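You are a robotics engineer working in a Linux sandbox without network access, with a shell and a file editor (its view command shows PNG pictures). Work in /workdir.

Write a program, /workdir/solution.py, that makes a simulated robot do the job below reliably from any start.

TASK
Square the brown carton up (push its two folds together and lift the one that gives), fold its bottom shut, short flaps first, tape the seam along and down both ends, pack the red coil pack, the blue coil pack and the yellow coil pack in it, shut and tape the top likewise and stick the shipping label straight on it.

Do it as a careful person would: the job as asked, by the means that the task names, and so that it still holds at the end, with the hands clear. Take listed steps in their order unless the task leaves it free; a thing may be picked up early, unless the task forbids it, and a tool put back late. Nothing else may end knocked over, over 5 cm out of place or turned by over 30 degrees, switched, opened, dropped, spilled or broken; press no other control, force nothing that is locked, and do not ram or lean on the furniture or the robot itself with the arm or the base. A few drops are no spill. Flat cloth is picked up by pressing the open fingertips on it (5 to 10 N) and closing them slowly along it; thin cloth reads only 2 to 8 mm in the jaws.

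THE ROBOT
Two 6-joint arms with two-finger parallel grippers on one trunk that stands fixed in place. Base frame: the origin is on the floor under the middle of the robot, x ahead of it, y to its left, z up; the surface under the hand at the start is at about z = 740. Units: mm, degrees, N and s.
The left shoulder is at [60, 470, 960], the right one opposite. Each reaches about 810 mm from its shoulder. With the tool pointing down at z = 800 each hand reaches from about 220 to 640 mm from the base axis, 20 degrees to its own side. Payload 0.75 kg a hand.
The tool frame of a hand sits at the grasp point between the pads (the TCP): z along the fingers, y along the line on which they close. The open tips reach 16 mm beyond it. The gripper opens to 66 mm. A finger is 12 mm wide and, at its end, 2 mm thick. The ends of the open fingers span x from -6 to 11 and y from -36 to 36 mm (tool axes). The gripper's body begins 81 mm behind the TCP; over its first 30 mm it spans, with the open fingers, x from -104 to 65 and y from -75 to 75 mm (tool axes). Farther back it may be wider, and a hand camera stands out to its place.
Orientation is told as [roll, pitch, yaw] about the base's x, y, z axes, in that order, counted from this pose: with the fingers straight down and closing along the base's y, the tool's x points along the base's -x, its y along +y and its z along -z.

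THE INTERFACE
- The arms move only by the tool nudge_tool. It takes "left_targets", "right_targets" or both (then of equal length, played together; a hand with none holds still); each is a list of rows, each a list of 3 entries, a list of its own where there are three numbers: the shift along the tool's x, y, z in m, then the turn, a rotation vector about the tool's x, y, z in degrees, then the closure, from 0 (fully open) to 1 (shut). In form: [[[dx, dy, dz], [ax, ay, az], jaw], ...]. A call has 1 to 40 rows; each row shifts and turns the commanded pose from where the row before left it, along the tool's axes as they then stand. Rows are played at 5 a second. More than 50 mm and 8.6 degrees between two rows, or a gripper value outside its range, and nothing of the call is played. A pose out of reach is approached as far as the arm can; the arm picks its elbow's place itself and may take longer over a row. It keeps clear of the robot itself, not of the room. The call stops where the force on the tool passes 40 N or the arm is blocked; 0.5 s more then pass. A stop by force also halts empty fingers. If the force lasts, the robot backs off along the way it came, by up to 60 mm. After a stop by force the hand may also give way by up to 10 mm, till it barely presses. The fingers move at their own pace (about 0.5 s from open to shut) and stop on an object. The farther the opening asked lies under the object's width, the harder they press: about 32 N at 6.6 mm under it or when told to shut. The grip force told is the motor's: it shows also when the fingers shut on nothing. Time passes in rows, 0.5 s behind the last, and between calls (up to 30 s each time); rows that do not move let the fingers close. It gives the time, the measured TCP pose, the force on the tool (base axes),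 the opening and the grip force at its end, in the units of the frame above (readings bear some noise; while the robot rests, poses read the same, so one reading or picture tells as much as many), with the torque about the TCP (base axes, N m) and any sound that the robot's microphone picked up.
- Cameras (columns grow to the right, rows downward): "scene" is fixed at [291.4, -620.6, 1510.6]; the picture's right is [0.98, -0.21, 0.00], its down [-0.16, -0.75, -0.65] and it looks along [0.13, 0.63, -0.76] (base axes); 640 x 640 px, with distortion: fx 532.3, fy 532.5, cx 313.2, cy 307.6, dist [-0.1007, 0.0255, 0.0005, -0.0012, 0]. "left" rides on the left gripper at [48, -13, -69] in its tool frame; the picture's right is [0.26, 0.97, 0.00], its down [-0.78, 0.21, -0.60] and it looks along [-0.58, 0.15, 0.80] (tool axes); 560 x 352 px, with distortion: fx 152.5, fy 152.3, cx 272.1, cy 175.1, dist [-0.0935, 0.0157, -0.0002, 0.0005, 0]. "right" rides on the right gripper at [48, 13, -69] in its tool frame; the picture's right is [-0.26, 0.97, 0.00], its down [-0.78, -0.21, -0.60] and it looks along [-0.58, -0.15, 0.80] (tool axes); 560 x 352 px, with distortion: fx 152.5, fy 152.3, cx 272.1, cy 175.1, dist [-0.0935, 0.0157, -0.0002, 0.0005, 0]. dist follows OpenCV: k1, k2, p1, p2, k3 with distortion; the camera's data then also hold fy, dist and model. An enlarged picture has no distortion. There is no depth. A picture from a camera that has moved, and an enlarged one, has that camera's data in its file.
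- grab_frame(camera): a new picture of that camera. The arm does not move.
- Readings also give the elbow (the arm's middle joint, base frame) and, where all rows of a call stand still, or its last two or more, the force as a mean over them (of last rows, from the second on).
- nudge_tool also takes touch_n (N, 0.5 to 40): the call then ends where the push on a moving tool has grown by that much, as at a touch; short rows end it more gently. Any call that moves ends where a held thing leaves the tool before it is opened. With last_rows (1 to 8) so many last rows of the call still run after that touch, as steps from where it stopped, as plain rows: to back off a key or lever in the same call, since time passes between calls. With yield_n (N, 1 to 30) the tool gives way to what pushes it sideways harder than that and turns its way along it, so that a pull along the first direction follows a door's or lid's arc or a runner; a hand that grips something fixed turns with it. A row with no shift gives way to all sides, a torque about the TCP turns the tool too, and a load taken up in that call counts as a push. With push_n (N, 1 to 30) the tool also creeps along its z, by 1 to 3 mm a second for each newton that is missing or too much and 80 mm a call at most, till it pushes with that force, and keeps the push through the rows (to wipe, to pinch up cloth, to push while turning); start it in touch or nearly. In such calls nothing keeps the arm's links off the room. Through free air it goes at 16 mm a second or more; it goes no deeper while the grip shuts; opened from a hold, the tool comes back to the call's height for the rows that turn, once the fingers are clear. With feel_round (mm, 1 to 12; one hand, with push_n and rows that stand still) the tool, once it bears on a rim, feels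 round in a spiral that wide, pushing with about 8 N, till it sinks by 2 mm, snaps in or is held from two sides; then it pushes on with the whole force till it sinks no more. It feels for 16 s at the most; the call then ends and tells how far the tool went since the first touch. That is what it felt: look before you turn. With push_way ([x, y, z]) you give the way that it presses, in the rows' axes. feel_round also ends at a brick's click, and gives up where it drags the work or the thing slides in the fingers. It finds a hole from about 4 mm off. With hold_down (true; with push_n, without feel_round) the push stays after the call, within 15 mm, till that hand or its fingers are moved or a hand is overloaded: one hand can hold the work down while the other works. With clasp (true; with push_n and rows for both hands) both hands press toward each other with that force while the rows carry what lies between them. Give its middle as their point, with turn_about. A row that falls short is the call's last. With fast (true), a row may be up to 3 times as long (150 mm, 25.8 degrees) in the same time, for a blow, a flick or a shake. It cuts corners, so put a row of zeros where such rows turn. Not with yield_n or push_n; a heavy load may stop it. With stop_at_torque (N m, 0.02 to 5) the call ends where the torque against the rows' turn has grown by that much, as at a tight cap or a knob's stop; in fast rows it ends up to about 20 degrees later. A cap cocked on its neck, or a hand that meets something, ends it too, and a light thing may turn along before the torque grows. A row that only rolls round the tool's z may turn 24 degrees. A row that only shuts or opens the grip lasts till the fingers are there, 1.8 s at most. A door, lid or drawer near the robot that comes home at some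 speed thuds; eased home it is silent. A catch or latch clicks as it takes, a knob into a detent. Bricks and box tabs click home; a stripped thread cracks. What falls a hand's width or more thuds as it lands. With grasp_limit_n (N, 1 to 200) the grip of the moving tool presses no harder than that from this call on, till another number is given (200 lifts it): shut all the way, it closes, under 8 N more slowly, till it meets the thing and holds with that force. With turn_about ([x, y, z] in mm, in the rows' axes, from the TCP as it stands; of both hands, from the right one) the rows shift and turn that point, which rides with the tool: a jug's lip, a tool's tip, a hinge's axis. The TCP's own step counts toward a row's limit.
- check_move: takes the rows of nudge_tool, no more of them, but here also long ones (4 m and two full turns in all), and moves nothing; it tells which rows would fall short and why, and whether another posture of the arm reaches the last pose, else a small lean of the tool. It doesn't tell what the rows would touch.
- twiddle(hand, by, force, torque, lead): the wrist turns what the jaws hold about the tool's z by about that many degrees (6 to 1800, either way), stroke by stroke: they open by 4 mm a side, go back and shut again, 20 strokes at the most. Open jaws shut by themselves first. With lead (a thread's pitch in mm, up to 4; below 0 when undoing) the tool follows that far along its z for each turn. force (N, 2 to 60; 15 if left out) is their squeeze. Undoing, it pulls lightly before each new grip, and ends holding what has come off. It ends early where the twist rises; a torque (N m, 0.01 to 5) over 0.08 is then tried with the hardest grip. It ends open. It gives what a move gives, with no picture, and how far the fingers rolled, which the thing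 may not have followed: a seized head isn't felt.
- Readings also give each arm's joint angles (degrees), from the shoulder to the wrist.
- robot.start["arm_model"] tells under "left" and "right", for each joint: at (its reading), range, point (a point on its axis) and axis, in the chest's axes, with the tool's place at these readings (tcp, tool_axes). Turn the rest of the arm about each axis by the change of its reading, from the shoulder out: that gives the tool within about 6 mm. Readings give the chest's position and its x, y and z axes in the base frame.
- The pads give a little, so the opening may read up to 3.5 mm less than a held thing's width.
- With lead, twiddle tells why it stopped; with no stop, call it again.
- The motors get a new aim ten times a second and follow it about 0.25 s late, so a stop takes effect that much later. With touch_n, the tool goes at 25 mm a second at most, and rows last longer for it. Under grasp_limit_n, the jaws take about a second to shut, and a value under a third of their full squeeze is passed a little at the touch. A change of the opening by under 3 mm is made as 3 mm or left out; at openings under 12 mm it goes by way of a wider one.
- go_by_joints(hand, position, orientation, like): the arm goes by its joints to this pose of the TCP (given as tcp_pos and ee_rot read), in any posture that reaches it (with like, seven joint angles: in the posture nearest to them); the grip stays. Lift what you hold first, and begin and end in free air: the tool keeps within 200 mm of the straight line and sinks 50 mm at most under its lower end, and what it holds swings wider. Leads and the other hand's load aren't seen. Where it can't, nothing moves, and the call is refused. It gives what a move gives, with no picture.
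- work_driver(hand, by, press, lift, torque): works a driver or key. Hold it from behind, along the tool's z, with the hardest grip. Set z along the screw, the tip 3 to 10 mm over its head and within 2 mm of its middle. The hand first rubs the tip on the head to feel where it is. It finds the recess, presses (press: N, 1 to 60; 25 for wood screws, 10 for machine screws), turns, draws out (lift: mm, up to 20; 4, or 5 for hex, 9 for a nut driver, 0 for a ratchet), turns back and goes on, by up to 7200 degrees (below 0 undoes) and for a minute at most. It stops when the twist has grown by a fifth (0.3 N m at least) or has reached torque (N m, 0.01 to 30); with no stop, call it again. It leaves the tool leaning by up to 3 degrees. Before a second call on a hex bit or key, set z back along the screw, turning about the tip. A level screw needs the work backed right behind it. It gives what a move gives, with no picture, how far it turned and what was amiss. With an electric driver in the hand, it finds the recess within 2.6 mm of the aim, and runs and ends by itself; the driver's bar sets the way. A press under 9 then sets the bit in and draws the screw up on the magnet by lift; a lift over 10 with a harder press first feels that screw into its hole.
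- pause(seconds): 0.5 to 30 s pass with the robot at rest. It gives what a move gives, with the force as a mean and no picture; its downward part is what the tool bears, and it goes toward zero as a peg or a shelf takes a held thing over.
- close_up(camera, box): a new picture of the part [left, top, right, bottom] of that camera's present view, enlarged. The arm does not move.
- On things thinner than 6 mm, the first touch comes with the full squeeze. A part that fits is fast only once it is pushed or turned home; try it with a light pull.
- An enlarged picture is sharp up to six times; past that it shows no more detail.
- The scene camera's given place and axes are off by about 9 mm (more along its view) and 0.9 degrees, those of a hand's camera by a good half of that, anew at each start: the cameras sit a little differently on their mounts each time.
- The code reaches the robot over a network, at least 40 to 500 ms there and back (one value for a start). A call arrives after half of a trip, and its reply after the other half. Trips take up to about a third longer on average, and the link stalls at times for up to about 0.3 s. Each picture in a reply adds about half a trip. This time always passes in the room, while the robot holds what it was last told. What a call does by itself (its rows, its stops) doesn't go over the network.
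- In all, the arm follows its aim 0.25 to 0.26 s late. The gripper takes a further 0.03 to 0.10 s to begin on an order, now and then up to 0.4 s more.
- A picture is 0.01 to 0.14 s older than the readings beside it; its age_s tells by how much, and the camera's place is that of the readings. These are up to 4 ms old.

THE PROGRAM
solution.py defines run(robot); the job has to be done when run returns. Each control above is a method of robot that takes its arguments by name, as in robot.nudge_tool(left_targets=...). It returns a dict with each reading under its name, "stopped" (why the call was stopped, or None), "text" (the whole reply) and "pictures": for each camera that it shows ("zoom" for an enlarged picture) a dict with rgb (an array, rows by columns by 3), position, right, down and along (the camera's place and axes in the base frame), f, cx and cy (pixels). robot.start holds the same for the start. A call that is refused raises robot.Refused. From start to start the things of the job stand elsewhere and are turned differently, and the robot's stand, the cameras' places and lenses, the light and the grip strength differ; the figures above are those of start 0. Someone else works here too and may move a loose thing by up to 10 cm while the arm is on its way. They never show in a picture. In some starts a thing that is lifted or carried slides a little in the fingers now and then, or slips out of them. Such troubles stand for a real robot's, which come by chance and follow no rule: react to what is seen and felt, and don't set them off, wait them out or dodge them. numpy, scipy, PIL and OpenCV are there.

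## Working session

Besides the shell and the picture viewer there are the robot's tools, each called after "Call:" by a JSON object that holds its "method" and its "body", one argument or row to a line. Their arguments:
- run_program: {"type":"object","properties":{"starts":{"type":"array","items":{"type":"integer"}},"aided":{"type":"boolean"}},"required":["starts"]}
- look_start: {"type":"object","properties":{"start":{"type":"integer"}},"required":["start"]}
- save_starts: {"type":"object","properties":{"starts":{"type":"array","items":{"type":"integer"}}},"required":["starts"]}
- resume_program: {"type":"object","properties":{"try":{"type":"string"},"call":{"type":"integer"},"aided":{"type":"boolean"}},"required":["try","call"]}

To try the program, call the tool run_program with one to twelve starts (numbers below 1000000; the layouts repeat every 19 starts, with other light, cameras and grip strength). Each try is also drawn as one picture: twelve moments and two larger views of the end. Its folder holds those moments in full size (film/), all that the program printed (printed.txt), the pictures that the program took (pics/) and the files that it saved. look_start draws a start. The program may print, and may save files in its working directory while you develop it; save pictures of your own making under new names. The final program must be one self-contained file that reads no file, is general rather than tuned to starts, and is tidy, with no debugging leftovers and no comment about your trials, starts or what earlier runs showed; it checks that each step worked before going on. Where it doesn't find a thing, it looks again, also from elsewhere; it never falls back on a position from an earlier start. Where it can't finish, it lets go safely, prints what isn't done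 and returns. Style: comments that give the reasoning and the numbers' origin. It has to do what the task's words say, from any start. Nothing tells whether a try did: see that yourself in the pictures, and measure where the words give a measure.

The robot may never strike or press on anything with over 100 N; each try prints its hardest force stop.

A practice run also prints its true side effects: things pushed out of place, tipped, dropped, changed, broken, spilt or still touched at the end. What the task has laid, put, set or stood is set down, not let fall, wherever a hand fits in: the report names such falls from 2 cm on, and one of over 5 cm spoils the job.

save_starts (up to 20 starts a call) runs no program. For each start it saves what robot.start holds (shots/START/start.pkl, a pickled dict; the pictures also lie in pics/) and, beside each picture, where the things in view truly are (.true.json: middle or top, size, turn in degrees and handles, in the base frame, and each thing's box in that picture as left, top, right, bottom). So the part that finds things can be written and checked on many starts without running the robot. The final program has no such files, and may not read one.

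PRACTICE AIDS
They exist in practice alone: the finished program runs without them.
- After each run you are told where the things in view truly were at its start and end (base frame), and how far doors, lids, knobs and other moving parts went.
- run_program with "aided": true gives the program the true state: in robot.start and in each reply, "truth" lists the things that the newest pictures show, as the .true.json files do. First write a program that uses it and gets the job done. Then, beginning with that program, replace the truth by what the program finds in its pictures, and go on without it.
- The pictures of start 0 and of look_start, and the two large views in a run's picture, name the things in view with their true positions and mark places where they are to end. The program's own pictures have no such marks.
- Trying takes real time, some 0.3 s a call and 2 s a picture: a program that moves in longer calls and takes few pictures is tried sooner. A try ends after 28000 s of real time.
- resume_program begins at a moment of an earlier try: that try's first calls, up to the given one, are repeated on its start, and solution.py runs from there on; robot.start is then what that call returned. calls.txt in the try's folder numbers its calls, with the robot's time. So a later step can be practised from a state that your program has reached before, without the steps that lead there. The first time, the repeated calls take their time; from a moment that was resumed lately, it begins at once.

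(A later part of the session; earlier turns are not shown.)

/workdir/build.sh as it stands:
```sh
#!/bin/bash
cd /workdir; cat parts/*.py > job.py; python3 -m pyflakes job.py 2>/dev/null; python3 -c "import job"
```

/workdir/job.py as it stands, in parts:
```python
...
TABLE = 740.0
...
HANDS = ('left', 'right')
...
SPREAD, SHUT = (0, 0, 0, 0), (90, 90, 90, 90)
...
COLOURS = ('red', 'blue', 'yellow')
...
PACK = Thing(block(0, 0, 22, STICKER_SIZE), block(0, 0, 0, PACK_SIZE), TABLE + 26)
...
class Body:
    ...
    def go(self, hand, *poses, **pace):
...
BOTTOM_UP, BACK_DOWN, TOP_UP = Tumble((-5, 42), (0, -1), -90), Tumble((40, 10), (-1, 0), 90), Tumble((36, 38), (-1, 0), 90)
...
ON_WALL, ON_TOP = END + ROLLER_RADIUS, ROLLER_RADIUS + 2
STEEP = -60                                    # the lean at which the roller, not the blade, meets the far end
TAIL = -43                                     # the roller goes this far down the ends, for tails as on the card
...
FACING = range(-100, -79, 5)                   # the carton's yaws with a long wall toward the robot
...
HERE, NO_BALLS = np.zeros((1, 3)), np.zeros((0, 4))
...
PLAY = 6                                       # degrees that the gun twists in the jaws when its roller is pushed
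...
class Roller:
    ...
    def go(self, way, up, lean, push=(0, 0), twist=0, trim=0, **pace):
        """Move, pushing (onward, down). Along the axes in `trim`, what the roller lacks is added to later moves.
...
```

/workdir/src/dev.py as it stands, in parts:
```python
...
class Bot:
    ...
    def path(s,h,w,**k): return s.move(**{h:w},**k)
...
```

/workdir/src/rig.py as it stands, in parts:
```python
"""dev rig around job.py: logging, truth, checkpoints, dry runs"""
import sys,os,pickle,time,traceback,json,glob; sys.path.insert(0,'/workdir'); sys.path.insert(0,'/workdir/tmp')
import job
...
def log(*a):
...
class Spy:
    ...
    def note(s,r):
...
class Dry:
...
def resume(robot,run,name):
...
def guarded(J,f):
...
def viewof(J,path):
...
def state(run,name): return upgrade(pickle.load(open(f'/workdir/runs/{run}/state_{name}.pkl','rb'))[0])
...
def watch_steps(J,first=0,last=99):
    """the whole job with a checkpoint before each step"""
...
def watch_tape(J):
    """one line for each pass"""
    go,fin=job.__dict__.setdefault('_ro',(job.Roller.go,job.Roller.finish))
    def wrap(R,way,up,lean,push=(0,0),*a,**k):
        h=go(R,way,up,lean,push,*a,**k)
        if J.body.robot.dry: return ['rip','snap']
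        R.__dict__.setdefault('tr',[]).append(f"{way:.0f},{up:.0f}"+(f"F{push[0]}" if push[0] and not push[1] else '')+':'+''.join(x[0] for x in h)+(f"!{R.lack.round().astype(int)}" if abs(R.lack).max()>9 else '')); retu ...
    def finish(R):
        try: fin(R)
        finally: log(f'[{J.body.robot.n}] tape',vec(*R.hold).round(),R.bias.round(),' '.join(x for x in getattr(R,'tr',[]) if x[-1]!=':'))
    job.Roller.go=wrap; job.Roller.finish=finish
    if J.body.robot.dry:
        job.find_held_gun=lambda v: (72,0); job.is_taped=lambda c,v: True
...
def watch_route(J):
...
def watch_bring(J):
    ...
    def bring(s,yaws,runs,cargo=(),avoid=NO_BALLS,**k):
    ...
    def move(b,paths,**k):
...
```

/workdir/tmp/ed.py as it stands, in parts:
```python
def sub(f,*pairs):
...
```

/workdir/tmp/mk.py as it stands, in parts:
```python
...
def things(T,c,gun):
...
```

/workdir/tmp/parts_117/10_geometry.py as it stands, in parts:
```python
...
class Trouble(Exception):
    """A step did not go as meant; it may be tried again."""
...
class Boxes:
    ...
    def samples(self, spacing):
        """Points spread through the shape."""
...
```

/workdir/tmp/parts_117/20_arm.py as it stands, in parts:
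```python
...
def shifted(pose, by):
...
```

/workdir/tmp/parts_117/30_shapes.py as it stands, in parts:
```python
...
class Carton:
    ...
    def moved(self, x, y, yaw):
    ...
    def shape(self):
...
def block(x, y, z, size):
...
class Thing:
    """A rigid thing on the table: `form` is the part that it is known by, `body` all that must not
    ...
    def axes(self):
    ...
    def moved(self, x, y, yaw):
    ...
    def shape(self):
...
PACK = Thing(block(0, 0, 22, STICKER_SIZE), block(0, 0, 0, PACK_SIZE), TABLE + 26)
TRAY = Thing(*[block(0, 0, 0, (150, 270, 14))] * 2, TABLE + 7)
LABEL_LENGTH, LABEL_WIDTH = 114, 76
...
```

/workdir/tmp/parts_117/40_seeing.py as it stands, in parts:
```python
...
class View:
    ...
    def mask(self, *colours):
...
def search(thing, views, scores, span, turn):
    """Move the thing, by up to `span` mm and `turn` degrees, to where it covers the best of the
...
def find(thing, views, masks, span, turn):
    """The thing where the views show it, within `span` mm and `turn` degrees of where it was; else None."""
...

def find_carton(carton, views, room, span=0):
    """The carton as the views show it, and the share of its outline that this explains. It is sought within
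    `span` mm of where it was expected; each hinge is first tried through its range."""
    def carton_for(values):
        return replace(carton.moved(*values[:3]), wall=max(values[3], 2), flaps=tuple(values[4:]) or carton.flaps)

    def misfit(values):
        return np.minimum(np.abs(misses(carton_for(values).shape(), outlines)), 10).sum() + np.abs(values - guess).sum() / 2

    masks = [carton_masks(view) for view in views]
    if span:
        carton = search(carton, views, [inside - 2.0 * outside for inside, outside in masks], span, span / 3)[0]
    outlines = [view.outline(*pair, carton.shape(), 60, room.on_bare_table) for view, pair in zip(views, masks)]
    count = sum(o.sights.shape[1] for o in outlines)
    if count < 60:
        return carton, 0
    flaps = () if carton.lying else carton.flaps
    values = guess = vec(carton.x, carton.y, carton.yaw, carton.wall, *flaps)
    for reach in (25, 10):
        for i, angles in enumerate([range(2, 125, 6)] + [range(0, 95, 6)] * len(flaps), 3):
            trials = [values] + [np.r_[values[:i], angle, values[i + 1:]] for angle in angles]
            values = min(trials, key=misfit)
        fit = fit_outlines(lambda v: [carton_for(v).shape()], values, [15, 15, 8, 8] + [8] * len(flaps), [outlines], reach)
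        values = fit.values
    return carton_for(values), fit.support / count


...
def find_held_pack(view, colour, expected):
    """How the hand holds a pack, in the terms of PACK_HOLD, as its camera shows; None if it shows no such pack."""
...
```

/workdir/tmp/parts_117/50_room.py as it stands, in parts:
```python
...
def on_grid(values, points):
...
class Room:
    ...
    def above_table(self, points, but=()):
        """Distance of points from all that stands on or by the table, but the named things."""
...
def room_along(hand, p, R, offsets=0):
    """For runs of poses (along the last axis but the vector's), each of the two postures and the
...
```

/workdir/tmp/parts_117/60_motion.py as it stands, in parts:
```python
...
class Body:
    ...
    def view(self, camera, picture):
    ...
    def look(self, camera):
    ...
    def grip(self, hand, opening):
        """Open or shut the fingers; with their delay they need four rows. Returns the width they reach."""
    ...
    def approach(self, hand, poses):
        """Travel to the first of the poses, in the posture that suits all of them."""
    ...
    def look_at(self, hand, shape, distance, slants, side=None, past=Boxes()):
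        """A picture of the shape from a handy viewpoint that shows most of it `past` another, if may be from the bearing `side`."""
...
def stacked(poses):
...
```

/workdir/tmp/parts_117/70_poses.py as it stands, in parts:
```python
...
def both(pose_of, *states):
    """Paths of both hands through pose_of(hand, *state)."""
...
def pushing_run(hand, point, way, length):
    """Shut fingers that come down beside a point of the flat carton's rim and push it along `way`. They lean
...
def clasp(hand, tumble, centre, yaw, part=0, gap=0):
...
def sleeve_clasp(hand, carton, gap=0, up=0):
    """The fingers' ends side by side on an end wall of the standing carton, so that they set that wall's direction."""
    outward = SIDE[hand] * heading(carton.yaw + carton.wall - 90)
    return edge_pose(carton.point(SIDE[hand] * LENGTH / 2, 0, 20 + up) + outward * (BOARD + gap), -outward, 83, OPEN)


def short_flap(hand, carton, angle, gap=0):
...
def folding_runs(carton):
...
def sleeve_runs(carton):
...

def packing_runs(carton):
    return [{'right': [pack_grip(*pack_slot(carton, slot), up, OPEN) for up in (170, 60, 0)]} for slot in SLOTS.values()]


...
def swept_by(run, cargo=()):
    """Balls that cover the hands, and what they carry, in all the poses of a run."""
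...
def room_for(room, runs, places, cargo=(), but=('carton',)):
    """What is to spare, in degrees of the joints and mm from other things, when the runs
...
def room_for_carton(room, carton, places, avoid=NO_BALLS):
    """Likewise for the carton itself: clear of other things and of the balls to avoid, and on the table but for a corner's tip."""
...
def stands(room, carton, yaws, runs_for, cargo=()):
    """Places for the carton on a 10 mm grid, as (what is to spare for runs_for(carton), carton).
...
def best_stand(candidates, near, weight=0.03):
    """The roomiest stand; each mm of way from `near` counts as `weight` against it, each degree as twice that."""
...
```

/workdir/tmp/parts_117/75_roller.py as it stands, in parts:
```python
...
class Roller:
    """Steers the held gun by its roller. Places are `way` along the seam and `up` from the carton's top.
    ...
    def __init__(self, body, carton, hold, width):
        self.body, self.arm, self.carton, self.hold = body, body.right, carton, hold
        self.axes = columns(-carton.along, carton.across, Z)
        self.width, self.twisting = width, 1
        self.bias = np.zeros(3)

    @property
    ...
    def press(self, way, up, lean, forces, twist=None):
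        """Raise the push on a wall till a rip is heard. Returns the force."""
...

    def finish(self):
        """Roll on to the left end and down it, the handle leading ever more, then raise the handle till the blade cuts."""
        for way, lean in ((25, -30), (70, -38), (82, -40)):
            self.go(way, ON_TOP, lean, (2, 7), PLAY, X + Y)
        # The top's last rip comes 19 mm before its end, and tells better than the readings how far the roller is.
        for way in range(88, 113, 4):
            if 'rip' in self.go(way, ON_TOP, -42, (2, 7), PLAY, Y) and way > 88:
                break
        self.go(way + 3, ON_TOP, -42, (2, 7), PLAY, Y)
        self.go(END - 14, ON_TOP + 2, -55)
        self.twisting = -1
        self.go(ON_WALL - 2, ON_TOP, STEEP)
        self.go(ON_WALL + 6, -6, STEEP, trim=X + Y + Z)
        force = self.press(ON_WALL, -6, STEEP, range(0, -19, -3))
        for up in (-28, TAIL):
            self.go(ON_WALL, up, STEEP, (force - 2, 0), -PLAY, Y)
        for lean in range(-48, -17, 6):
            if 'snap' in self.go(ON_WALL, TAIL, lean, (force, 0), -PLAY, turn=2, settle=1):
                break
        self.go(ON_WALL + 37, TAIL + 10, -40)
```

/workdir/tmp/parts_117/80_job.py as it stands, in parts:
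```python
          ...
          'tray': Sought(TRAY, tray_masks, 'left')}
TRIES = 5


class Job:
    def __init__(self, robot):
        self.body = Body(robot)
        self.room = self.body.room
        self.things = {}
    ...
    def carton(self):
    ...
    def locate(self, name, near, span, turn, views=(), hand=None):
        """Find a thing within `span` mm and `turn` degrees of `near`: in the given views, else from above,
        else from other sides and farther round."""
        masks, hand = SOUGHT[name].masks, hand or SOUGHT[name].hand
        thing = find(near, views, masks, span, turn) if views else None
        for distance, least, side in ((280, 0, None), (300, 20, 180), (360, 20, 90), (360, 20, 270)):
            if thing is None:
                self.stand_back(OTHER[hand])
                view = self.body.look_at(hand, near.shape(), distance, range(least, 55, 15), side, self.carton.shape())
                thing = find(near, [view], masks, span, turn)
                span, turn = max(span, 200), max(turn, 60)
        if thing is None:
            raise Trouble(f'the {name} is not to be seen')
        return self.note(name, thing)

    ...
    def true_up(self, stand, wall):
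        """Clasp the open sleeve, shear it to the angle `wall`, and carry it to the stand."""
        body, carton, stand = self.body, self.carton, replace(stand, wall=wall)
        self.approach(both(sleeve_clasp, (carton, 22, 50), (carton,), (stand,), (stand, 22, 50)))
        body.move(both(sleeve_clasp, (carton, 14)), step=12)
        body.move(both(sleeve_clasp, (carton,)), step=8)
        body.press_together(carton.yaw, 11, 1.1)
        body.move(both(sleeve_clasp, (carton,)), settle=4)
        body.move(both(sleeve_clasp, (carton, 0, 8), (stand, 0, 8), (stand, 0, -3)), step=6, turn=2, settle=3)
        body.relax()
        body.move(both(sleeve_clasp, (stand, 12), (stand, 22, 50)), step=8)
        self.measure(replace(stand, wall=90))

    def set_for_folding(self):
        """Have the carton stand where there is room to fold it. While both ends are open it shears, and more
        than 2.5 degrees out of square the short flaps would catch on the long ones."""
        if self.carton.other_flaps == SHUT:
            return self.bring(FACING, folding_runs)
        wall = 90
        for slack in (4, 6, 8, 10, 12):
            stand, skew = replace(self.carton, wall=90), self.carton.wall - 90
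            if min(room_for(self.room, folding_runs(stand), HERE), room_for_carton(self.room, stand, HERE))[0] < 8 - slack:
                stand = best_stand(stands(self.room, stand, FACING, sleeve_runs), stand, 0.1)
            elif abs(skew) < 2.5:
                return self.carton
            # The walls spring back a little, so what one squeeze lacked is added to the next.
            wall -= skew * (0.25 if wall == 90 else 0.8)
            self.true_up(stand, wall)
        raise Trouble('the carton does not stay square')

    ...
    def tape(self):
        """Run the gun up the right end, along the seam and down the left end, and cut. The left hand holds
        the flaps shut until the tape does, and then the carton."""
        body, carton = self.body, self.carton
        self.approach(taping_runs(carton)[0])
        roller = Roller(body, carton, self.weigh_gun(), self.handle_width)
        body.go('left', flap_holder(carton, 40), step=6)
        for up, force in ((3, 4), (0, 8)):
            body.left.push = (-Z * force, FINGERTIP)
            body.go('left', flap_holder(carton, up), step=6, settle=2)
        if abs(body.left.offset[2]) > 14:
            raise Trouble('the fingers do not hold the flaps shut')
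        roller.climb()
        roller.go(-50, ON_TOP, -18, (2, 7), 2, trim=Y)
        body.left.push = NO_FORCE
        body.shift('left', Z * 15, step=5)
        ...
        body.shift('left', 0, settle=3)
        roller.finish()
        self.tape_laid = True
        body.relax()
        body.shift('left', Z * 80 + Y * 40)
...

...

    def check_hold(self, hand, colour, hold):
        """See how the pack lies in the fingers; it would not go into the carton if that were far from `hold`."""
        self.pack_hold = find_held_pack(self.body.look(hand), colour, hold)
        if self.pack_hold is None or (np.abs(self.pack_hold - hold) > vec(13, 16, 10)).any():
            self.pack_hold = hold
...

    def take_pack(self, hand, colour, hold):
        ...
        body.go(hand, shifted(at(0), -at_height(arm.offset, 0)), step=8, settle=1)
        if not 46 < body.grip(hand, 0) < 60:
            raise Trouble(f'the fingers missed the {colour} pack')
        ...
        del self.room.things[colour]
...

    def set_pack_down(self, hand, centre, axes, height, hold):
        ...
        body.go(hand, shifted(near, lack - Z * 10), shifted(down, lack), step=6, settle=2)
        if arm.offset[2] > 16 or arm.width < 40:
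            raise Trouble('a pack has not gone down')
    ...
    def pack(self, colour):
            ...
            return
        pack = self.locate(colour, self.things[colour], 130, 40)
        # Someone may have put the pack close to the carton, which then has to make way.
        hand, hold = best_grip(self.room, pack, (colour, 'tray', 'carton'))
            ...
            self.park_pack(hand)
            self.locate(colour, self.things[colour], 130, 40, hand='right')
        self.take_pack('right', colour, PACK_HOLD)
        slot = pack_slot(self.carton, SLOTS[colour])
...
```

```bash
cd /workdir; cat tmp/ed.py
python3 - <<'E'
import sys; sys.path.insert(0,'/workdir/tmp')
from ed import *
sub('80',
('''        """Clasp the open sleeve, shear it to the angle `wall`, and carry it to the stand."""''',
 '''        """Clasp the standing carton, shear it to the angle `wall`, and carry or drag it to the stand."""'''),
('''        if self.carton.other_flaps == SHUT:
            return self.bring(FACING, folding_runs)
        wall = 90
''','''        wall, shears = 90, self.carton.other_flaps != SHUT
        if not shears and room_for(self.room, sleeve_runs(self.carton)[-1:], HERE)[0] < -5:
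            return self.bring(FACING, folding_runs, enough=4)
'''),
('''replace(self.carton, wall=90), self.carton.wall - 90
''','''replace(self.carton, wall=90), (self.carton.wall - 90) * shears
'''),
('''        roller.finish()
        self.tape_laid = True
''','''        roller.descend()
        self.tape_laid = True
        roller.cut()
'''),
('''f'the {name} has been moved\'''','''f'the {title(name)} has been moved\''''),
('''f'the {name} is not to be seen\'''','''f'the {title(name)} is not to be seen\''''),
('''TRIES = 5

''','''TRIES = 5


def title(name):
    return f'{name} pack' if name in COLOURS else name

'''))
sub('70',('LENGTH / 2, 0, 20 + up) + outward','LENGTH / 2, 0, 28 + up) + outward'))
sub('75',
('''        self.bias = np.zeros(3)
''','''        self.bias, self.force = np.zeros(3), 0
'''),
('''    def finish(self):
        """Roll on to the left end and down it, the handle leading ever more, then raise the handle till the blade cuts."""
        for way, lean in ((25, -30), (70, -38), (82, -40)):
            self.go(way, ON_TOP, lean, (2, 7), PLAY, X + Y)
        # The top's last rip comes 19 mm before its end, and tells better than the readings how far the roller is.
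        for way in range(88, 113, 4):
            if 'rip' in self.go(way, ON_TOP, -42, (2, 7), PLAY, Y) and way > 88:
                break
''','''    def descend(self):
        """Roll on to the left end and down it, the handle leading ever more."""
        for way, lean in ((25, -30), (70, -38), (82, -40)):
            heard = self.go(way, ON_TOP, lean, (2, 7), PLAY, X + Y)
        # The top's last rip comes 19 mm before its end, and tells better than the readings how far the roller is.
        # The one before that is due between 70 and 88.
        for way in range(88, 113, 4):
            if 'rip' in self.go(way, ON_TOP, -42, (2, 7), PLAY, Y) and (way > 88 or 'rip' in heard):
                break
'''),
('''        force = self.press(ON_WALL, -6, STEEP, range(0, -19, -3))
        for up in (-28, TAIL):
            self.go(ON_WALL, up, STEEP, (force - 2, 0), -PLAY, Y)
        for lean in range(-48, -17, 6):
            if 'snap' in self.go(ON_WALL, TAIL, lean, (force, 0), -PLAY, turn=2, settle=1):
                break
''','''        self.force = self.press(ON_WALL, -6, STEEP, range(0, -19, -3))
        for up in (-28, TAIL):
            self.go(ON_WALL, up, STEEP, (self.force - 2, 0), -PLAY, Y)

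    def cut(self):
        """Raise the handle till the blade cuts. Meeting the wall, it adds a push of its own."""
        for lean in range(-48, -17, 6):
            if 'snap' in self.go(ON_WALL, TAIL, lean, (0.7 * self.force, 0), -PLAY, turn=2, settle=1):
                break
'''))
E
sed -i 's/job.Roller.go,job.Roller.finish/job.Roller.go,job.Roller.cut/; s/job.Roller.finish=finish/job.Roller.cut=finish/' src/rig.py; ./build.sh; cat > tmp/t1.py <<'E'
import sys; sys.path.insert(0,'/workdir/src')
from rig import *
for d in sorted(glob.glob('runs/11[57]_start*/state_s12.pkl')):
    run=d.split('/')[1]; J=state(run,'s12'); room=J.room; c=J.carton
    here=min(room_for(room,folding_runs(c),HERE),room_for_carton(room,c,HERE))[0]
    cl=room_for(room,sleeve_runs(c)[-1:],HERE)[0]
    st=stands(room,c,FACING,sleeve_runs); s=best_stand(st,c,0.1)
    print(run,int(run[-4:])%19,f'({c.x:.0f},{c.y:.0f},{c.yaw:.0f}) fold {here:.0f} clasp {cl:.0f} -> ({s.x:.0f},{s.y:.0f},{s.yaw:.0f})',[round(a) for a,b in st if b is s])
E
python3 tmp/t1.py
```

```text
def sub(f,*pairs):
    f='/workdir/parts/'+[n for n in __import__('os').listdir('/workdir/parts') if n.startswith(f)][0]; s=open(f).read()
    for a,b in pairs:
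        assert s.count(a)==1,(f,a,s.count(a)); s=s.replace(a,b)
    open(f,'w').write(s)
def cut(f,a,b,new):
    f='/workdir/parts/'+[n for n in __import__('os').listdir('/workdir/parts') if n.startswith(f)][0]; s=open(f).read()
    assert s.count(a)==1,(f,a,s.count(a)); i=s.index(a); j=s.index(b,i+1) if b else len(s); open(f,'w').write(s[:i]+new+s[j:])
115_start4010 1 (455,-141,-90) fold -3 clasp 11 -> (420,-140,-90) [14]
115_start4011 2 (399,-151,-81) fold -90 clasp 8 -> (400,-150,-85) [8]
115_start4013 4 (395,-131,-90) fold 10 clasp 15 -> (390,-130,-90) [14]
115_start4014 5 (464,-159,-90) fold -30 clasp 9 -> (410,-150,-90) [13]
115_start4016 7 (472,-171,-80) fold 3 clasp 3 -> (450,-150,-85) [9]
115_start4017 8 (453,-103,-90) fold 11 clasp 14 -> (430,-100,-90) [17]
115_start4018 9 (445,-130,-90) fold -0 clasp -9 -> (390,-130,-90) [15]
115_start4019 10 (412,-103,-90) fold 7 clasp 18 -> (400,-100,-90) [19]
115_start4020 11 (435,-120,-90) fold 1 clasp 0 -> (410,-120,-90) [16]
115_start4024 15 (434,-141,-89) fold 10 clasp 14 -> (420,-130,-90) [15]
115_start4027 18 (425,-79,-89) fold 13 clasp 19 -> (400,-80,-90) [20]
117_start5019 3 (425,-151,-81) fold -90 clasp -4 -> (420,-150,-85) [8]
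117_start5020 4 (397,-141,-90) fold 6 clasp 17 -> (390,-130,-90) [15]
117_start5021 5 (464,-160,-91) fold -30 clasp 8 -> (410,-150,-90) [13]
117_start5022 6 (513,-177,-85) fold -90 clasp 4 -> (450,-140,-85) [10]
117_start5026 10 (405,-157,-101) fold -30 clasp 9 -> (370,-130,-95) [18]
117_start5027 11 (431,-120,-90) fold 4 clasp 3 -> (410,-120,-90) [16]
117_start5029 13 (431,-132,-91) fold 11 clasp 8 -> (420,-130,-90) [15]
117_start5030 14 (379,-281,-81) fold -30 clasp 9 -> (370,-160,-90) [12]
117_start5032 16 (424,-91,-90) fold 17 clasp 18 -> (420,-90,-90) [18]
117_start5033 17 (443,-131,-90) fold 7 clasp 13 -> (420,-130,-90) [15]
117_start5035 0 (414,-131,-90) fold 10 clasp 16 -> (410,-140,-90) [14]
```

```bash
cd /workdir; cat tmp/q4.py | head -30; cat > tmp/t1.py <<'E'
import sys; sys.path.insert(0,'/workdir/src')
from rig import *
for run in '115_start4018 117_start5019 115_start4020 115_start4016 117_start5022'.split():
    J=state(run,'s12'); room=J.room; c=J.carton
    for name,r in (('sleeve',sleeve_runs(c)[-1]),('topup',both(clasp,*((TOP_UP,c.centre+Z*up,c.yaw,1,gap) for up,gap in((50,22),(0,0)))))):
      for h in HANDS:
        b=swept_by({h:r[h]}); ap=room.above_table(b[:,:3],('carton',))-b[:,3]; i=ap.argmin()
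        print(run,name,h,round(room_along(h,*stacked(r[h]))[1].max()),round(ap[i]),b[i].round())
E
python3 tmp/t1.py; sed -n 1,75p parts/50_room.py
```

```text
import sys; sys.path.insert(0,'/workdir/src')
from rig import *
cargo=[('right', gun_cargo(gun_in_hand(GUN_SWING)))]
def why(room,runs,cargo=(),but=('carton',)):
    out=[]
    for run in runs:
        for hand,poses in run.items():
            q,r=room_along(hand,*stacked(poses)); b=r.argmax(); m=np.minimum(q[b]-JOINT_RANGE[0],JOINT_RANGE[1]-q[b]); out.append((r[b],f'{hand[0]}joint p{room_in_joints(q[b]).argmin()} q{np.unravel_index(m.argmin(),m.shape)[1]} w{np.abs(q[b][:,4]).min():.0f}'))
            balls=np.vstack([hand_balls(hand,poses[-1].opening or 20),*(b for h,b in cargo if h==hand)]); pts=np.array([p.p+balls[:,:3]@p.R.T for p in poses])
            for n,s in {**room.things,'fixed':room.fixed}.items():
                if n not in but: d=s.distance(pts)-balls[:,3]+5; i,j=np.unravel_index(d.argmin(),d.shape); out.append((d.min(),f'{hand[0]} {n} p{i} b{j}'))
    return [f'{v:.0f} {t}' for v,t in sorted(out)[:3]]
if __name__=='__main__':
  for r in sys.argv[1:]:
    J=state(r,'s14'); c=J.carton; c2=state(r,'s15').carton; c2=c.moved(c2.x,c2.y,c2.yaw); L=J.things['label']
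    S=stands(J.room,c,range(-70,-9,5),taping_runs,cargo); s,b=max(S,key=lambda e:e[0])
    print(r[9:],f'label {L.x:.0f},{L.y:.0f},{L.yaw:.0f} from {c.x:.0f},{c.y:.0f} to {c2.x:.0f},{c2.y:.0f},{c2.yaw:.0f}',why(J.room,taping_runs(c2),cargo),f'| best {s:.0f} {b.x},{b.y},{b.yaw}',why(J.room,taping_runs(b),cargo))
115_start4018 sleeve left 13 6 [448. 212. 890.  42.]
115_start4018 sleeve right 21 -14 [ 507. -352.  818.   16.]
115_start4018 topup left 19 28 [396.  84. 793.  19.]
115_start4018 topup right 21 11 [ 469. -352.  834.   16.]
117_start5019 sleeve left 18 3 [375.  57. 776.  19.]
117_start5019 sleeve right 19 -9 [ 526. -358.  818.   16.]
117_start5019 topup left 23 23 [339.  51. 793.  19.]
117_start5019 topup right 19 31 [ 487. -366.  834.   16.]
115_start4020 sleeve left 15 17 [436. 221. 890.  42.]
115_start4020 sleeve right 21 -5 [ 498. -343.  818.   16.]
115_start4020 topup left 21 28 [385.  93. 793.  19.]
115_start4020 topup right 21 36 [ 460. -342.  834.   16.]
115_start4016 sleeve left 13 18 [423.  37. 776.  19.]
115_start4016 sleeve right 14 -2 [ 572. -379.  818.   16.]
115_start4016 topup left 18 33 [386.  31. 793.  19.]
115_start4016 topup right 20 32 [ 491. -514.  906.   42.]
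117_start5022 sleeve left 4 33 [483.  34. 776.  19.]
117_start5022 sleeve right 12 11 [ 595. -393.  818.   16.]
117_start5022 topup left 11 46 [445.  31. 793.  19.]
117_start5022 topup right 19 51 [ 557. -397.  834.   16.]
# ----------------------------------------------------------------------------- keeping clear

CELL = 10
GRID = np.stack(np.meshgrid(np.arange(120, 1000, CELL), np.arange(-1000, 800, CELL), [TABLE], indexing='ij'), -1)[:, :, 0]
CLUTTER_TOP = TABLE + 160                      # heaps of cloth stand up to 145 high
CLEARANCE = 25                                 # kept on free moves: several times the arm's lag and sag


def on_grid(values, points):
    cells = np.moveaxis((points[..., :2] - GRID[0, 0, :2]) / CELL, -1, 0)
    return ndimage.map_coordinates(values, cells, order=1, mode='nearest')


def signed_distance(region):
    """Distance from a region of the grid, below 0 within it."""
    if not region.any():
        return np.full(region.shape, 1e3)
    outside, inside = ndimage.distance_transform_edt(~region), ndimage.distance_transform_edt(region)
    return np.where(region, 0.5 - inside, outside - 0.5) * CELL


class Room:
    """What the arms must not meet: the table, the robot, the things of the job by name, and clutter,
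    which is whatever else hides the table. Until the table is mapped, all of it counts as cluttered."""

    def __init__(self, scene_camera):
        self.fixed = PLATFORM + block(*scene_camera, (160, 160, 160))
        for shoulder in SHOULDER.values():     # the robot keeps a hand 120 mm from the axis of an arm's foot
            self.fixed += block(*shoulder - Z * 60, (240, 240, 240))
        self.things = {}
        self.caution = 0                       # mm of clearance that plans allow over the usual
        self.from_clutter = np.full(GRID.shape[:2], -1e3)
        self.from_table = np.full(GRID.shape[:2], -1e3)

    def supposing(self, name, thing):
        """The room as it would be with a thing elsewhere."""
        room = copy.copy(self)
        room.things = {**self.things, name: thing.bulk()}
        return room

    def map_table(self, views):
        green = np.any([view.read(ndimage.binary_erosion(view.mask('table')), GRID) for view in views], 0)
        green = ndimage.binary_opening(green)
        table = cv2.fillConvexPoly(np.zeros(green.shape, np.uint8), cv2.convexHull(cv2.findNonZero(np.uint8(green))), 1) > 0
        # Known things hide a little more than they stand on, and slivers along the edge are no clutter.
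        known = sum(self.things.values(), Boxes()).distance(GRID) < 35
        self.from_clutter = signed_distance(ndimage.binary_opening(table & ~green & ~known, iterations=2))
        self.from_table = signed_distance(table)

    def on_bare_table(self, origin, rays):
        """Which lines of sight end well inside the table's edge and pass the other things by. The floor,
        the tape roll and a pack's shaded side all have nearly the carton's colour."""
        ends = origin + rays * (TABLE - origin[2]) / np.minimum(rays[:, 2:], -1e-3)
        others = sum((shape for name, shape in self.things.items() if name != 'carton'), Boxes())
        return (on_grid(self.from_table, ends) < -15) & (others.miss(origin, rays) > 10)

    def above_table(self, points, but=()):
        """Distance of points from all that stands on or by the table, but the named things."""
        shapes = sum((shape for name, shape in self.things.items() if name not in but), self.fixed)
        aside, above = on_grid(self.from_clutter, points), points[..., 2] - CLUTTER_TOP
        clutter = np.hypot(np.maximum(aside, 0), np.maximum(above, 0)) + np.minimum(np.maximum(aside, above), 0)
        return np.minimum(shapes.distance(points), clutter)

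    def distance(self, points, but=()):
        return np.minimum(self.above_table(points, but), points[..., 2] - TABLE)


def find_route(hand, start, goal, tool_balls, distance, sway=2):
    """Postures that lead from start to goal, joined by straight moves of the joints, clear of
    everything by CLEARANCE; near the two ends only by as much as those allow. The upward direction
    in tool axes strays from those at the ends by `sway`, or by more where there is no such way.

    Shortest paths are tried through a net of postures above and between the ends, and only the
    links on such a path are checked.
    """
```

```bash
cd /workdir; python3 - <<'E'
import sys; sys.path.insert(0,'/workdir/tmp')
from ed import *
sub('70',('LENGTH / 2, 0, 28 + up) + outward','LENGTH / 2, 0, 20 + up) + outward'),
('''standing carton, so that they set that wall's direction."""
''','''standing carton, so that they set that wall's direction.
    With its bottom shut it stands lower, and is held as it was set down."""
    if carton.other_flaps == SHUT:
        return clasp(hand, TOP_UP, carton.centre + Z * up, carton.yaw, 1, gap)
'''))
sub('80',('FACING, sleeve_runs), stand, 0.1)','FACING, sleeve_runs), stand, 0.4 / slack)'))
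E
./build.sh; cat > tmp/t1.py <<'E'
import sys; sys.path.insert(0,'/workdir/src')
from rig import *
for d in sorted(glob.glob('runs/11[57]_start*/state_s12.pkl')):
    run=d.split('/')[1]; J=state(run,'s12'); room=J.room; c=J.carton
    here=min(room_for(room,folding_runs(c),HERE),room_for_carton(room,c,HERE))[0]
    cl=room_for(room,sleeve_runs(c)[-1:],HERE)[0]
    st=stands(room,c,FACING,sleeve_runs); s=best_stand(st,c,0.1)
    r=both(sleeve_clasp, (c, 22, 50), (c,), (s,), (s, 22, 50))
    print(run[-4:],f'({c.x:.0f},{c.y:.0f},{c.yaw:.0f}) fold {here:.0f} clasp {cl:.0f} -> ({s.x:.0f},{s.y:.0f},{s.yaw:.0f})',[round(a) for a,b in st if b is s],room_for(room,[r],HERE).round(),end=' | ')
E
python3 tmp/t1.py; cat > solution.py <<'E'
import sys; sys.path.insert(0,'/workdir/src')
from rig import *
def run(robot):
    J=resume(robot,'117_start5033','s12'); b=J.body; watch_bring(J); watch_tape(J)
    c=J.carton
    for x,y,a in ((400,-100,-95),(470,-165,-85)):
        guarded(J,lambda:J.true_up(c.moved(x,y,a),90))
    go=job.Roller.go
    def wrap(R,*a,**k):
        h=go(R,*a,**k)
        if a[0]>=ON_WALL: log(a[:4],round(R.arm.force),h)
        return h
    job.Roller.go=wrap
    watch_steps(J,12,14)
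E
```

```text
4010 (455,-141,-90) fold -3 clasp 18 -> (400,-100,-95) [22] [18.] | 4011 (399,-151,-81) fold -90 clasp 15 -> (390,-120,-95) [20] [14.] | 4013 (395,-131,-90) fold 10 clasp 21 -> (390,-100,-95) [22] [21.] | 4014 (464,-159,-90) fold -30 clasp 16 -> (400,-100,-95) [22] [16.] | 4016 (472,-171,-80) fold 3 clasp 18 -> (400,-100,-95) [22] [10.] | 4017 (453,-103,-90) fold 11 clasp 20 -> (430,-100,-90) [18] [20.] | 4018 (445,-130,-90) fold -0 clasp 16 -> (400,-100,-95) [22] [16.] | 4019 (412,-103,-90) fold 7 clasp 22 -> (400,-100,-95) [22] [22.] | 4020 (435,-120,-90) fold 1 clasp 21 -> (400,-100,-95) [22] [21.] | 4024 (434,-141,-89) fold 10 clasp 19 -> (400,-100,-95) [22] [19.] | 4027 (425,-79,-89) fold 13 clasp 22 -> (400,-90,-95) [22] [22.] | 5019 (425,-151,-81) fold -90 clasp 19 -> (400,-100,-95) [22] [14.] | 5020 (397,-141,-90) fold 6 clasp 20 -> (390,-100,-95) [22] [20.] | 5021 (464,-160,-91) fold -30 clasp 15 -> (400,-100,-95) [22] [15.] | 5022 (513,-177,-85) fold -90 clasp 11 -> (400,-100,-95) [22] [11.] | 5026 (405,-157,-101) fold -30 clasp 15 -> (400,-100,-95) [22] [15.] | 5027 (431,-120,-90) fold 4 clasp 21 -> (400,-100,-95) [22] [21.] | 5029 (431,-132,-91) fold 11 clasp 20 -> (400,-100,-95) [22] [20.] | 5030 (379,-281,-81) fold -30 clasp 13 -> (370,-170,-95) [12] [5.] | 5032 (424,-91,-90) fold 17 clasp 22 -> (400,-90,-95) [22] [22.] | 5033 (443,-131,-90) fold 7 clasp 19 -> (400,-100,-95) [22] [19.] | 5035 (414,-131,-90) fold 10 clasp 21 -> (400,-100,-95) [22] [21.] | 
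```

Call:
{"method": "resume_program", "body": {
  "try": "117_start5033",
  "call": 523,
  "aided": true
}}

```text
start 5033: the program ran to its end; ended at 1630 s after 233 calls; force stops 0; side effects: none; picture: runs/119_start5033/film.png
truly, at the start (base frame, mm): brown carton middle [369.0, -75.0, 742.0], turned -90.0 degrees; red coil pack middle [349.0, 328.0, 766.0], turned -89.0 degrees; brown carton inside top [324.0, -75.0, 818.0], turned -90.0 degrees; blue coil pack middle [349.0, 240.0, 766.0], turned -91.0 degrees; yellow coil pack middle [349.0, 152.0, 766.0], turned -88.0 degrees; shipping label middle [583.0, -285.0, 815.0], turned -90.0 degrees; grey pack tray middle [349.0, 240.0, 747.0], turned -90.0 degrees; brown carton left bottom flap middle [284.0, -40.0, 748.0], turned to 0.0 degrees (shut 90.0, open 0.0); brown carton front bottom flap middle [280.0, -75.0, 742.0], turned to 0.0 degrees (shut 90.0, open 0.0); brown carton left wall middle [369.0, -40.0, 748.0], turned to 2.0 degrees (shut 90.0, open 0.0); brown carton back bottom flap middle [280.0, -225.0, 751.0], turned to 0.0 degrees (shut 90.0, open 0.0); blue work shirt middle [576.0, 338.0, 784.0], its own corners (two of the hem, then the upper outer ends) [[483.0, 330.0, 743.0], [586.0, 355.0, 742.0], [495.0, 214.0, 752.0], [508.0, 397.0, 741.0]], the middle of its top edge [684.0, 306.0, 745.0], 12% lying open; brown carton back wall middle [369.0, -225.0, 751.0], turned to 178.0 degrees (shut 90.0, open 0.0); brown carton right bottom flap middle [284.0, -260.0, 744.0], turned to -0.0 degrees (shut 90.0, open 0.0); brown carton left top flap middle [454.0, -40.0, 748.0], turned to 0.0 degrees (shut 90.0, open 0.0); brown carton right wall middle [369.0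, -260.0, 744.0], turned to 2.0 degrees (shut 90.0, open 0.0)
truly, at the end (base frame, mm): brown carton middle [440.0, -180.0, 792.0], turned -48.0 degrees; shipping label middle [597.0, -312.0, 816.0], turned -62.0 degrees; brown carton right top flap middle [432.0, -286.0, 839.0], turned to 90.0 degrees (shut 90.0, open 0.0); brown carton left top flap middle [334.0, -176.0, 839.0], turned to 90.0 degrees (shut 90.0, open 0.0); brown carton left wall middle [308.0, -148.0, 792.0], turned to 89.7 degrees (shut 90.0, open 0.0); brown carton right wall middle [457.0, -315.0, 792.0], turned to 89.7 degrees (shut 90.0, open 0.0); brown carton back top flap middle [354.0, -257.0, 843.0], turned to 90.1 degrees (shut 90.0, open 0.0); label feeder middle [609.0, -285.0, 777.0], turned -90.0 degrees; brown carton front top flap middle [411.0, -205.0, 843.0], turned to 90.3 degrees (shut 90.0, open 0.0); brown carton back wall middle [325.0, -283.0, 792.0], turned to 90.3 degrees (shut 90.0, open 0.0); grey work shirt middle [588.0, -571.0, 786.0], its own corners (two of the hem, then the upper outer ends) [[683.0, -613.0, 742.0], [654.0, -595.0, 741.0], [685.0, -532.0, 770.0], [683.0, -544.0, 744.0]], the middle of its top edge [530.0, -549.0, 820.0], 12% lying open; red tape gun middle [354.0, -563.0, 769.0], turned -47.0 degrees; grey pack tray middle [349.0, 240.0, 747.0], turned -90.0 degrees
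truly, parts that move: brown carton left bottom flap turns from 90 (shut) to 0 (open) degrees: 0 at the start, 0 to 89.7 on the way, 89.7 at the end; brown carton front bottom flap turns from 90 (shut) to 0 (open) degrees: 0 at the start, 0 to 90 on the way, 90 at the end; brown carton left wall turns from 90 (shut) to 0 (open) degrees: 2 at the start, 2 to 89.9 on the way, 89.7 at the end; brown carton back bottom flap turns from 90 (shut) to 0 (open) degrees: 0 at the start, 0 to 90 on the way, 90 at the end; brown carton back wall turns from 90 (shut) to 0 (open) degrees: 178 at the start, 90.1 to 178 on the way, 90.3 at the end; brown carton right bottom flap turns from 90 (shut) to 0 (open) degrees: -0 at the start, -0 to 89.7 on the way, 89.7 at the end; brown carton left top flap turns from 90 (shut) to 0 (open) degrees: 0 at the start, 0 to 126.8 on the way, 90 at the end; brown carton right wall turns from 90 (shut) to 0 (open) degrees: 2 at the start, 2 to 89.9 on the way, 89.7 at the end
```

```bash
cd /workdir; cut -c1-330 runs/119_start5033/log.txt | sed 's/ lb90.*//; s/ rb90.*//; s/ lt0.*//'; tail -5 runs/119_start5033/printed.txt
```

```text
[543] seen (399.9,-99.6) -95.4 w90 f[1 1 0 1] 0.90 d [-0.  0.] true [398.5 -99.6 792. ] -95.3
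[552] force [32. 20.] ['true_up1986', 'move1061']
[561] seen (462.1,-168.3) -85.7 w90 f[0 1 0 1] 0.97 d [-8. -3.] true [ 461.1 -168.   792. ] -85.5
[579] seen (399.0,-99.1) -95.3 w90 f[1 0 0 1] 0.91 d [-1.  1.] true [397.5 -99.6 792. ] -95.3
[597] seen (397.8,-99.1) -95.6 w90 f[74 72  0  1] 0.86 d [-1.  0.] true [397.5 -99.6 792. ] -95.3
## checkpoint s13 call 597 t None
[629] seen (397.2,-99.1) -94.5 w90 f[85 86 46 46] 0.81 d [-1.  0.] true [ 397.5 -100.6  792. ] -94.7
## checkpoint s14 call 629 t None
[652] seen (388.8,-243.9) -53.1 w90 f[78 67 42 34] 0.86 d [12.  5.] true [ 387.6 -245.   792. ] -53.2 bt44 lt87 rt87 Ft45 lw90
[669] seen (381.4,-233.9) -48.2 w90 f[78 78 43 43] 0.93 d [3. 0.] true [ 381.6 -234.4  792. ] -48.6 lt87 rt87 bt44 Ft45 lw90
~ tapi 381,-234,-48 11
[672] find red tape gun 130 (351,-564,-46) [ 0.9 -0.9  0.9]
[680] find red tape gun 60 (350,-565,-46) [-0.2 -1.3  0.2]
(134.0, -6, -60) 19 []
(128.0, -6, -60, (0, 0)) 24 []
(128.0, -6, -60, (-3, 0)) 17 []
(128.0, -6, -60, (-6, 0)) 22 []
(128.0, -6, -60, (-9, 0)) 8 []
(128.0, -6, -60, (-12, 0)) 3 ['rip']
(128.0, -28, -60, (-14, 0)) 10 []
(128.0, -43, -60, (-14, 0)) 9 ['rip']
(128.0, -43, -48, (-8.399999999999999, 0)) 24 []
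(128.0, -43, -42, (-8.399999999999999, 0)) 24 []
[733] heard [' snap']
(128.0, -43, -36, (-8.399999999999999, 0)) 23 ['snap']
(165.0, -33, -40) 18 []
[734] tape [68. -1.] [ 2.  1. -0.] -146,-43:![ 4 -4 -9] -128,-43F5:r -128,-29F6:r -128,-10F6:r -101,16:r -96,16:r -50,16:rr 25,16:rrrr 70,16:rr 82,16:r 92,16:r 128,-6F-12:r![4 1 9] 128,-43F-14:r 128,-43F-8.399999999999999:s 165,-33:![-14  -3   0]
[744] find red tape gun 130 (352,-567,-47) [ 0.6 -0.8  0.5]
[752] seen (381.8,-234.0) -48.3 w90 f[90 90 87 85] 0.88 d [ 0. -0.] true [ 381.6 -234.4  792. ] -48.6 lt90 rt90 bt90 Ft90 lw90
## checkpoint s15 call 756 t None
```

```bash
cd /workdir; python3 - <<'E'
import sys; sys.path.insert(0,'/workdir/tmp')
from ed import *
sub('30',('''TRAY = Thing(''','''# A pack that has fallen may show no sticker on top, and then its width is not told from its height.
UNMARKED, ON_END = (Thing(*[block(0, 0, 0, size)] * 2, TABLE + size[2] / 2) for size in ((104, 49, 49), (49, 49, 104)))
TRAY = Thing('''))
sub('40',('''def find_carton(''','''def find_fallen_pack(near, views, colour):
    """A pack known by its colour alone: lying or on end, whichever covers more of that; else None."""
    scores = [view.mask(colour) - 1.5 * view.mask('table') for view in views]
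    pack = max((search(pack.moved(near.x, near.y, 0), views, scores, 130, turn) for pack, turn in ((UNMARKED, 90), (ON_END, 45))),
               key=lambda found: found[1])[0]
    return find(pack, views, lambda view: (view.mask(colour), view.mask('table', 'grey')), 8, 6)


def find_carton('''))
sub('70',('''def packing_runs(''','''def toppling(room, pack, colour):
    """The roomiest way to push over a pack that stands on end: the run, and the pack after it.
    It tips once its top has gone 45 mm."""
    ways = []
    for hand, way in itertools.product(HANDS, (pack.axes[:, 0], -pack.axes[:, 0])):
        run = {hand: [shifted(pose, Z * 90) for pose in pushing_run(hand, pack.centre - way * 27, way, 60)[hand]]}
        after = UNMARKED.moved(*(pack.centre + way * 80)[:2], pack.yaw)
        points = after.shape().samples(27)
        spare = min(room_for(room, [run], HERE, but=(colour,))[0], room.above_table(points, (colour,)).min(), -on_grid(room.from_table, points).max())
        ways.append((spare, run, after))
    return max(ways, key=lambda entry: entry[0])[1:]


def packing_runs('''))
sub('80',('''        thing = find(near, views, masks, span, turn) if views else None
''','''        thing, looks = find(near, views, masks, span, turn) if views else None, []
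'''),
('''                view = self.body.look_at(hand, near.shape(), distance, range(least, 55, 15), side, self.carton.shape())
                thing = find(near, [view], masks, span, turn)
                span, turn = max(span, 200), max(turn, 60)
''','''                looks.append(self.body.look_at(hand, near.shape(), distance, range(least, 55, 15), side, self.carton.shape()))
                thing = find(near, looks[-1:], masks, span, turn)
                span, turn = max(span, 200), max(turn, 60)
        if thing is None and name in COLOURS:
            thing = find_fallen_pack(near, looks, name)
'''),
('''    def check_hold(self, hand, colour, hold):
''','''    def locate_pack(self, colour, hand=None):
        """Find a pack. One that has slipped from the fingers may stand on end, and is then laid flat."""
        for _ in range(3):
            was = self.things[colour]
            pack = self.locate(colour, replace(PACK, z=min(was.z, PACK.z)).moved(was.x, was.y, was.yaw), 130, 40, hand=hand)
            if pack.form is not ON_END.form:
                return pack
            run, after = toppling(self.room, pack, colour)
            self.approach(run, colour)
            self.body.move(run, step=8)
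            self.note(colour, after)
        raise Trouble(f'the {colour} pack does not lie down')

    def check_hold(self, hand, colour, hold):
'''),
('''        self.pack_hold = find_held_pack(self.body.look(hand), colour, hold)
''','''        marked = self.things[colour].form is PACK.form
        self.pack_hold = find_held_pack(self.body.look(hand), colour, hold) if marked else hold
'''),
('''        if not 46 < body.grip(hand, 0) < 60:''','''        if not 38 < body.grip(hand, 0) < 60:'''),
('''arm.width < 40:''','''arm.width < 36:'''),
('''        pack = self.locate(colour, self.things[colour], 130, 40)
        # Someone''','''        pack = self.locate_pack(colour)
        # Someone'''),
('''            self.locate(colour, self.things[colour], 130, 40, hand='right')
''','''            self.locate_pack(colour, 'right')
'''))
E
./build.sh; cat > tmp/t1.py <<'E'
import sys; sys.path.insert(0,'/workdir/src')
from rig import *
J=state('117_start5028','s9'); d='runs/117_start5028/pics/'
V=[viewof(J,d+n+'_left.png') for n in ('457','460','464','467')]
t=time.time(); p=find_fallen_pack(PACK.moved(365,15,0),V,'red'); print(p.x,p.y,p.yaw,p.z,time.time()-t)
scores = [view.mask('red') - 1.5 * view.mask('table') for view in V]
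for f in (UNMARKED,ON_END): print(search(f.moved(365,15,0),V,scores,130,90)[1])
J.note('red',p); run,after=toppling(J.room,p,'red'); print(list(run),after.x,after.y,after.yaw,room_for(J.room,[run],HERE,but=('red',)))
for c in ('blue','yellow'):
    q=J.things[c]; p=find_fallen_pack(q,V,c); print(c,round(q.x),round(q.y),round(q.yaw),p and (round(p.x),round(p.y),round(p.yaw),p.z))
E
python3 tmp/t1.py
```

```text
351.31177620725754 35.95728559176473 -13.283363253839696 792.0 0.3982665538787842
1.9166666666666667
3.685185185185185
['left'] 429.17142663701685 17.57591363655749 -13.283363253839696 [22.]
blue 427 218 -5 None
yellow 431 307 -3 (431, 306, -3, 764.5)
```

```bash
cd /workdir; cat > solution.py <<'E'
import sys; sys.path.insert(0,'/workdir/src')
from rig import *
def run(robot):
    J=resume(robot,'117_start5028','s9'); b=J.body; watch_bring(J); watch_route(J)
    tp=job.toppling
    def toppling(room,pack,colour):
        way=-pack.axes[:,0]; hand='left'
        run={hand: [shifted(pose, Z * 90) for pose in pushing_run(hand, pack.centre - way * 27, way, 60)[hand]]}
        log('topple',pack.x,pack.y,pack.yaw,room_for(room,[run],HERE,but=(colour,)))
        return run,UNMARKED.moved(*(pack.centre + way * 80)[:2], pack.yaw)
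    job.toppling=toppling
    watch_steps(J,9,9)
E
```

```text
(no output)
```

Call:
{"method": "resume_program", "body": {
  "try": "117_start5028",
  "call": 363,
  "aided": true
}}

```text
start 5028: the program ran to its end; ended at 1140 s after 114 calls; force stops 0; side effects: none; picture: runs/120_start5028/film.png
truly, at the start (base frame, mm): brown carton middle [388.0, -130.0, 742.0], turned -100.0 degrees; red coil pack middle [411.0, 126.0, 766.0], turned 87.0 degrees; brown carton inside top [344.0, -122.0, 818.0], turned -100.0 degrees; blue coil pack middle [418.0, 214.0, 766.0], turned 85.0 degrees; yellow coil pack middle [425.0, 302.0, 766.0], turned 88.0 degrees; shipping label middle [605.0, -367.0, 815.0], turned -87.0 degrees; grey pack tray middle [418.0, 214.0, 747.0], turned 86.0 degrees; brown carton left bottom flap middle [310.0, -81.0, 748.0], turned to 0.0 degrees (shut 90.0, open 0.0); brown carton front bottom flap middle [301.0, -115.0, 742.0], turned to 0.0 degrees (shut 90.0, open 0.0); brown carton left wall middle [394.0, -95.0, 748.0], turned to 2.0 degrees (shut 90.0, open 0.0); brown carton back bottom flap middle [276.0, -263.0, 751.0], turned to 0.0 degrees (shut 90.0, open 0.0); brown carton back wall middle [363.0, -278.0, 751.0], turned to 178.0 degrees (shut 90.0, open 0.0); blue work shirt middle [625.0, 288.0, 784.0], its own corners (two of the hem, then the upper outer ends) [[533.0, 280.0, 743.0], [636.0, 306.0, 742.0], [545.0, 164.0, 752.0], [558.0, 347.0, 741.0]], the middle of its top edge [734.0, 257.0, 745.0], 12% lying open; brown carton right bottom flap middle [274.0, -298.0, 744.0], turned to -0.0 degrees (shut 90.0, open 0.0); brown carton left top flap middle [478.0, -109.0, 748.0], turned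 to 0.0 degrees (shut 90.0, open 0.0); brown carton right wall middle [358.0, -312.0, 744.0], turned to 2.0 degrees (shut 90.0, open 0.0)
truly, at the end (base frame, mm): brown carton middle [544.0, -156.0, 792.0], turned -80.0 degrees; red coil pack middle [479.0, -167.0, 766.0], turned 100.0 degrees; brown carton inside top [469.0, -169.0, 748.0], turned -80.0 degrees; blue coil pack middle [418.0, 214.0, 766.0], turned 85.0 degrees; yellow coil pack middle [425.0, 302.0, 766.0], turned 88.0 degrees; shipping label middle [605.0, -367.0, 815.0], turned -87.0 degrees; brown carton left top flap middle [450.0, -59.0, 877.0], turned to 0.3 degrees (shut 90.0, open 0.0); brown carton right top flap middle [488.0, -279.0, 877.0], turned to -0.0 degrees (shut 90.0, open 0.0); brown carton back top flap middle [394.0, -182.0, 881.0], turned to 1.1 degrees (shut 90.0, open 0.0); brown carton left wall middle [450.0, -59.0, 792.0], turned to 89.8 degrees (shut 90.0, open 0.0); brown carton right wall middle [487.0, -279.0, 792.0], turned to 89.8 degrees (shut 90.0, open 0.0); brown carton front top flap middle [544.0, -156.0, 881.0], turned to 0.8 degrees (shut 90.0, open 0.0); label feeder middle [631.0, -366.0, 777.0], turned -87.0 degrees; brown carton left bottom flap middle [456.0, -96.0, 746.0], turned to 89.7 degrees (shut 90.0, open 0.0); brown carton back wall middle [393.0, -182.0, 792.0], turned to 90.2 degrees (shut 90.0, open 0.0); brown carton right bottom flap middle [481.0, -242.0, 746.0], turned to 89.7 degrees (shut 90.0, open 0.0)
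truly, parts that move: brown carton left bottom flap turns from 90 (shut) to 0 (open) degrees: 0 at the start, 0 to 126.4 on the way, 89.7 at the end; brown carton front bottom flap turns from 90 (shut) to 0 (open) degrees: 0 at the start, -1.2 to 90.3 on the way, 90 at the end; brown carton left wall turns from 90 (shut) to 0 (open) degrees: 2 at the start, 2 to 135 on the way, 89.8 at the end; brown carton back bottom flap turns from 90 (shut) to 0 (open) degrees: 0 at the start, 0 to 90.3 on the way, 90 at the end; brown carton back wall turns from 90 (shut) to 0 (open) degrees: 178 at the start, 45 to 178 on the way, 90.2 at the end; brown carton right bottom flap turns from 90 (shut) to 0 (open) degrees: -0 at the start, -0 to 125.9 on the way, 89.7 at the end; brown carton left top flap turns from 90 (shut) to 0 (open) degrees: 0 at the start, 0 to 0.4 on the way, 0.3 at the end; brown carton right wall turns from 90 (shut) to 0 (open) degrees: 2 at the start, 2 to 135 on the way, 89.8 at the end
pack the red pack: stopped in row 5 (right hand): the held thing left the tool; the commanded pose is now the measured one
```

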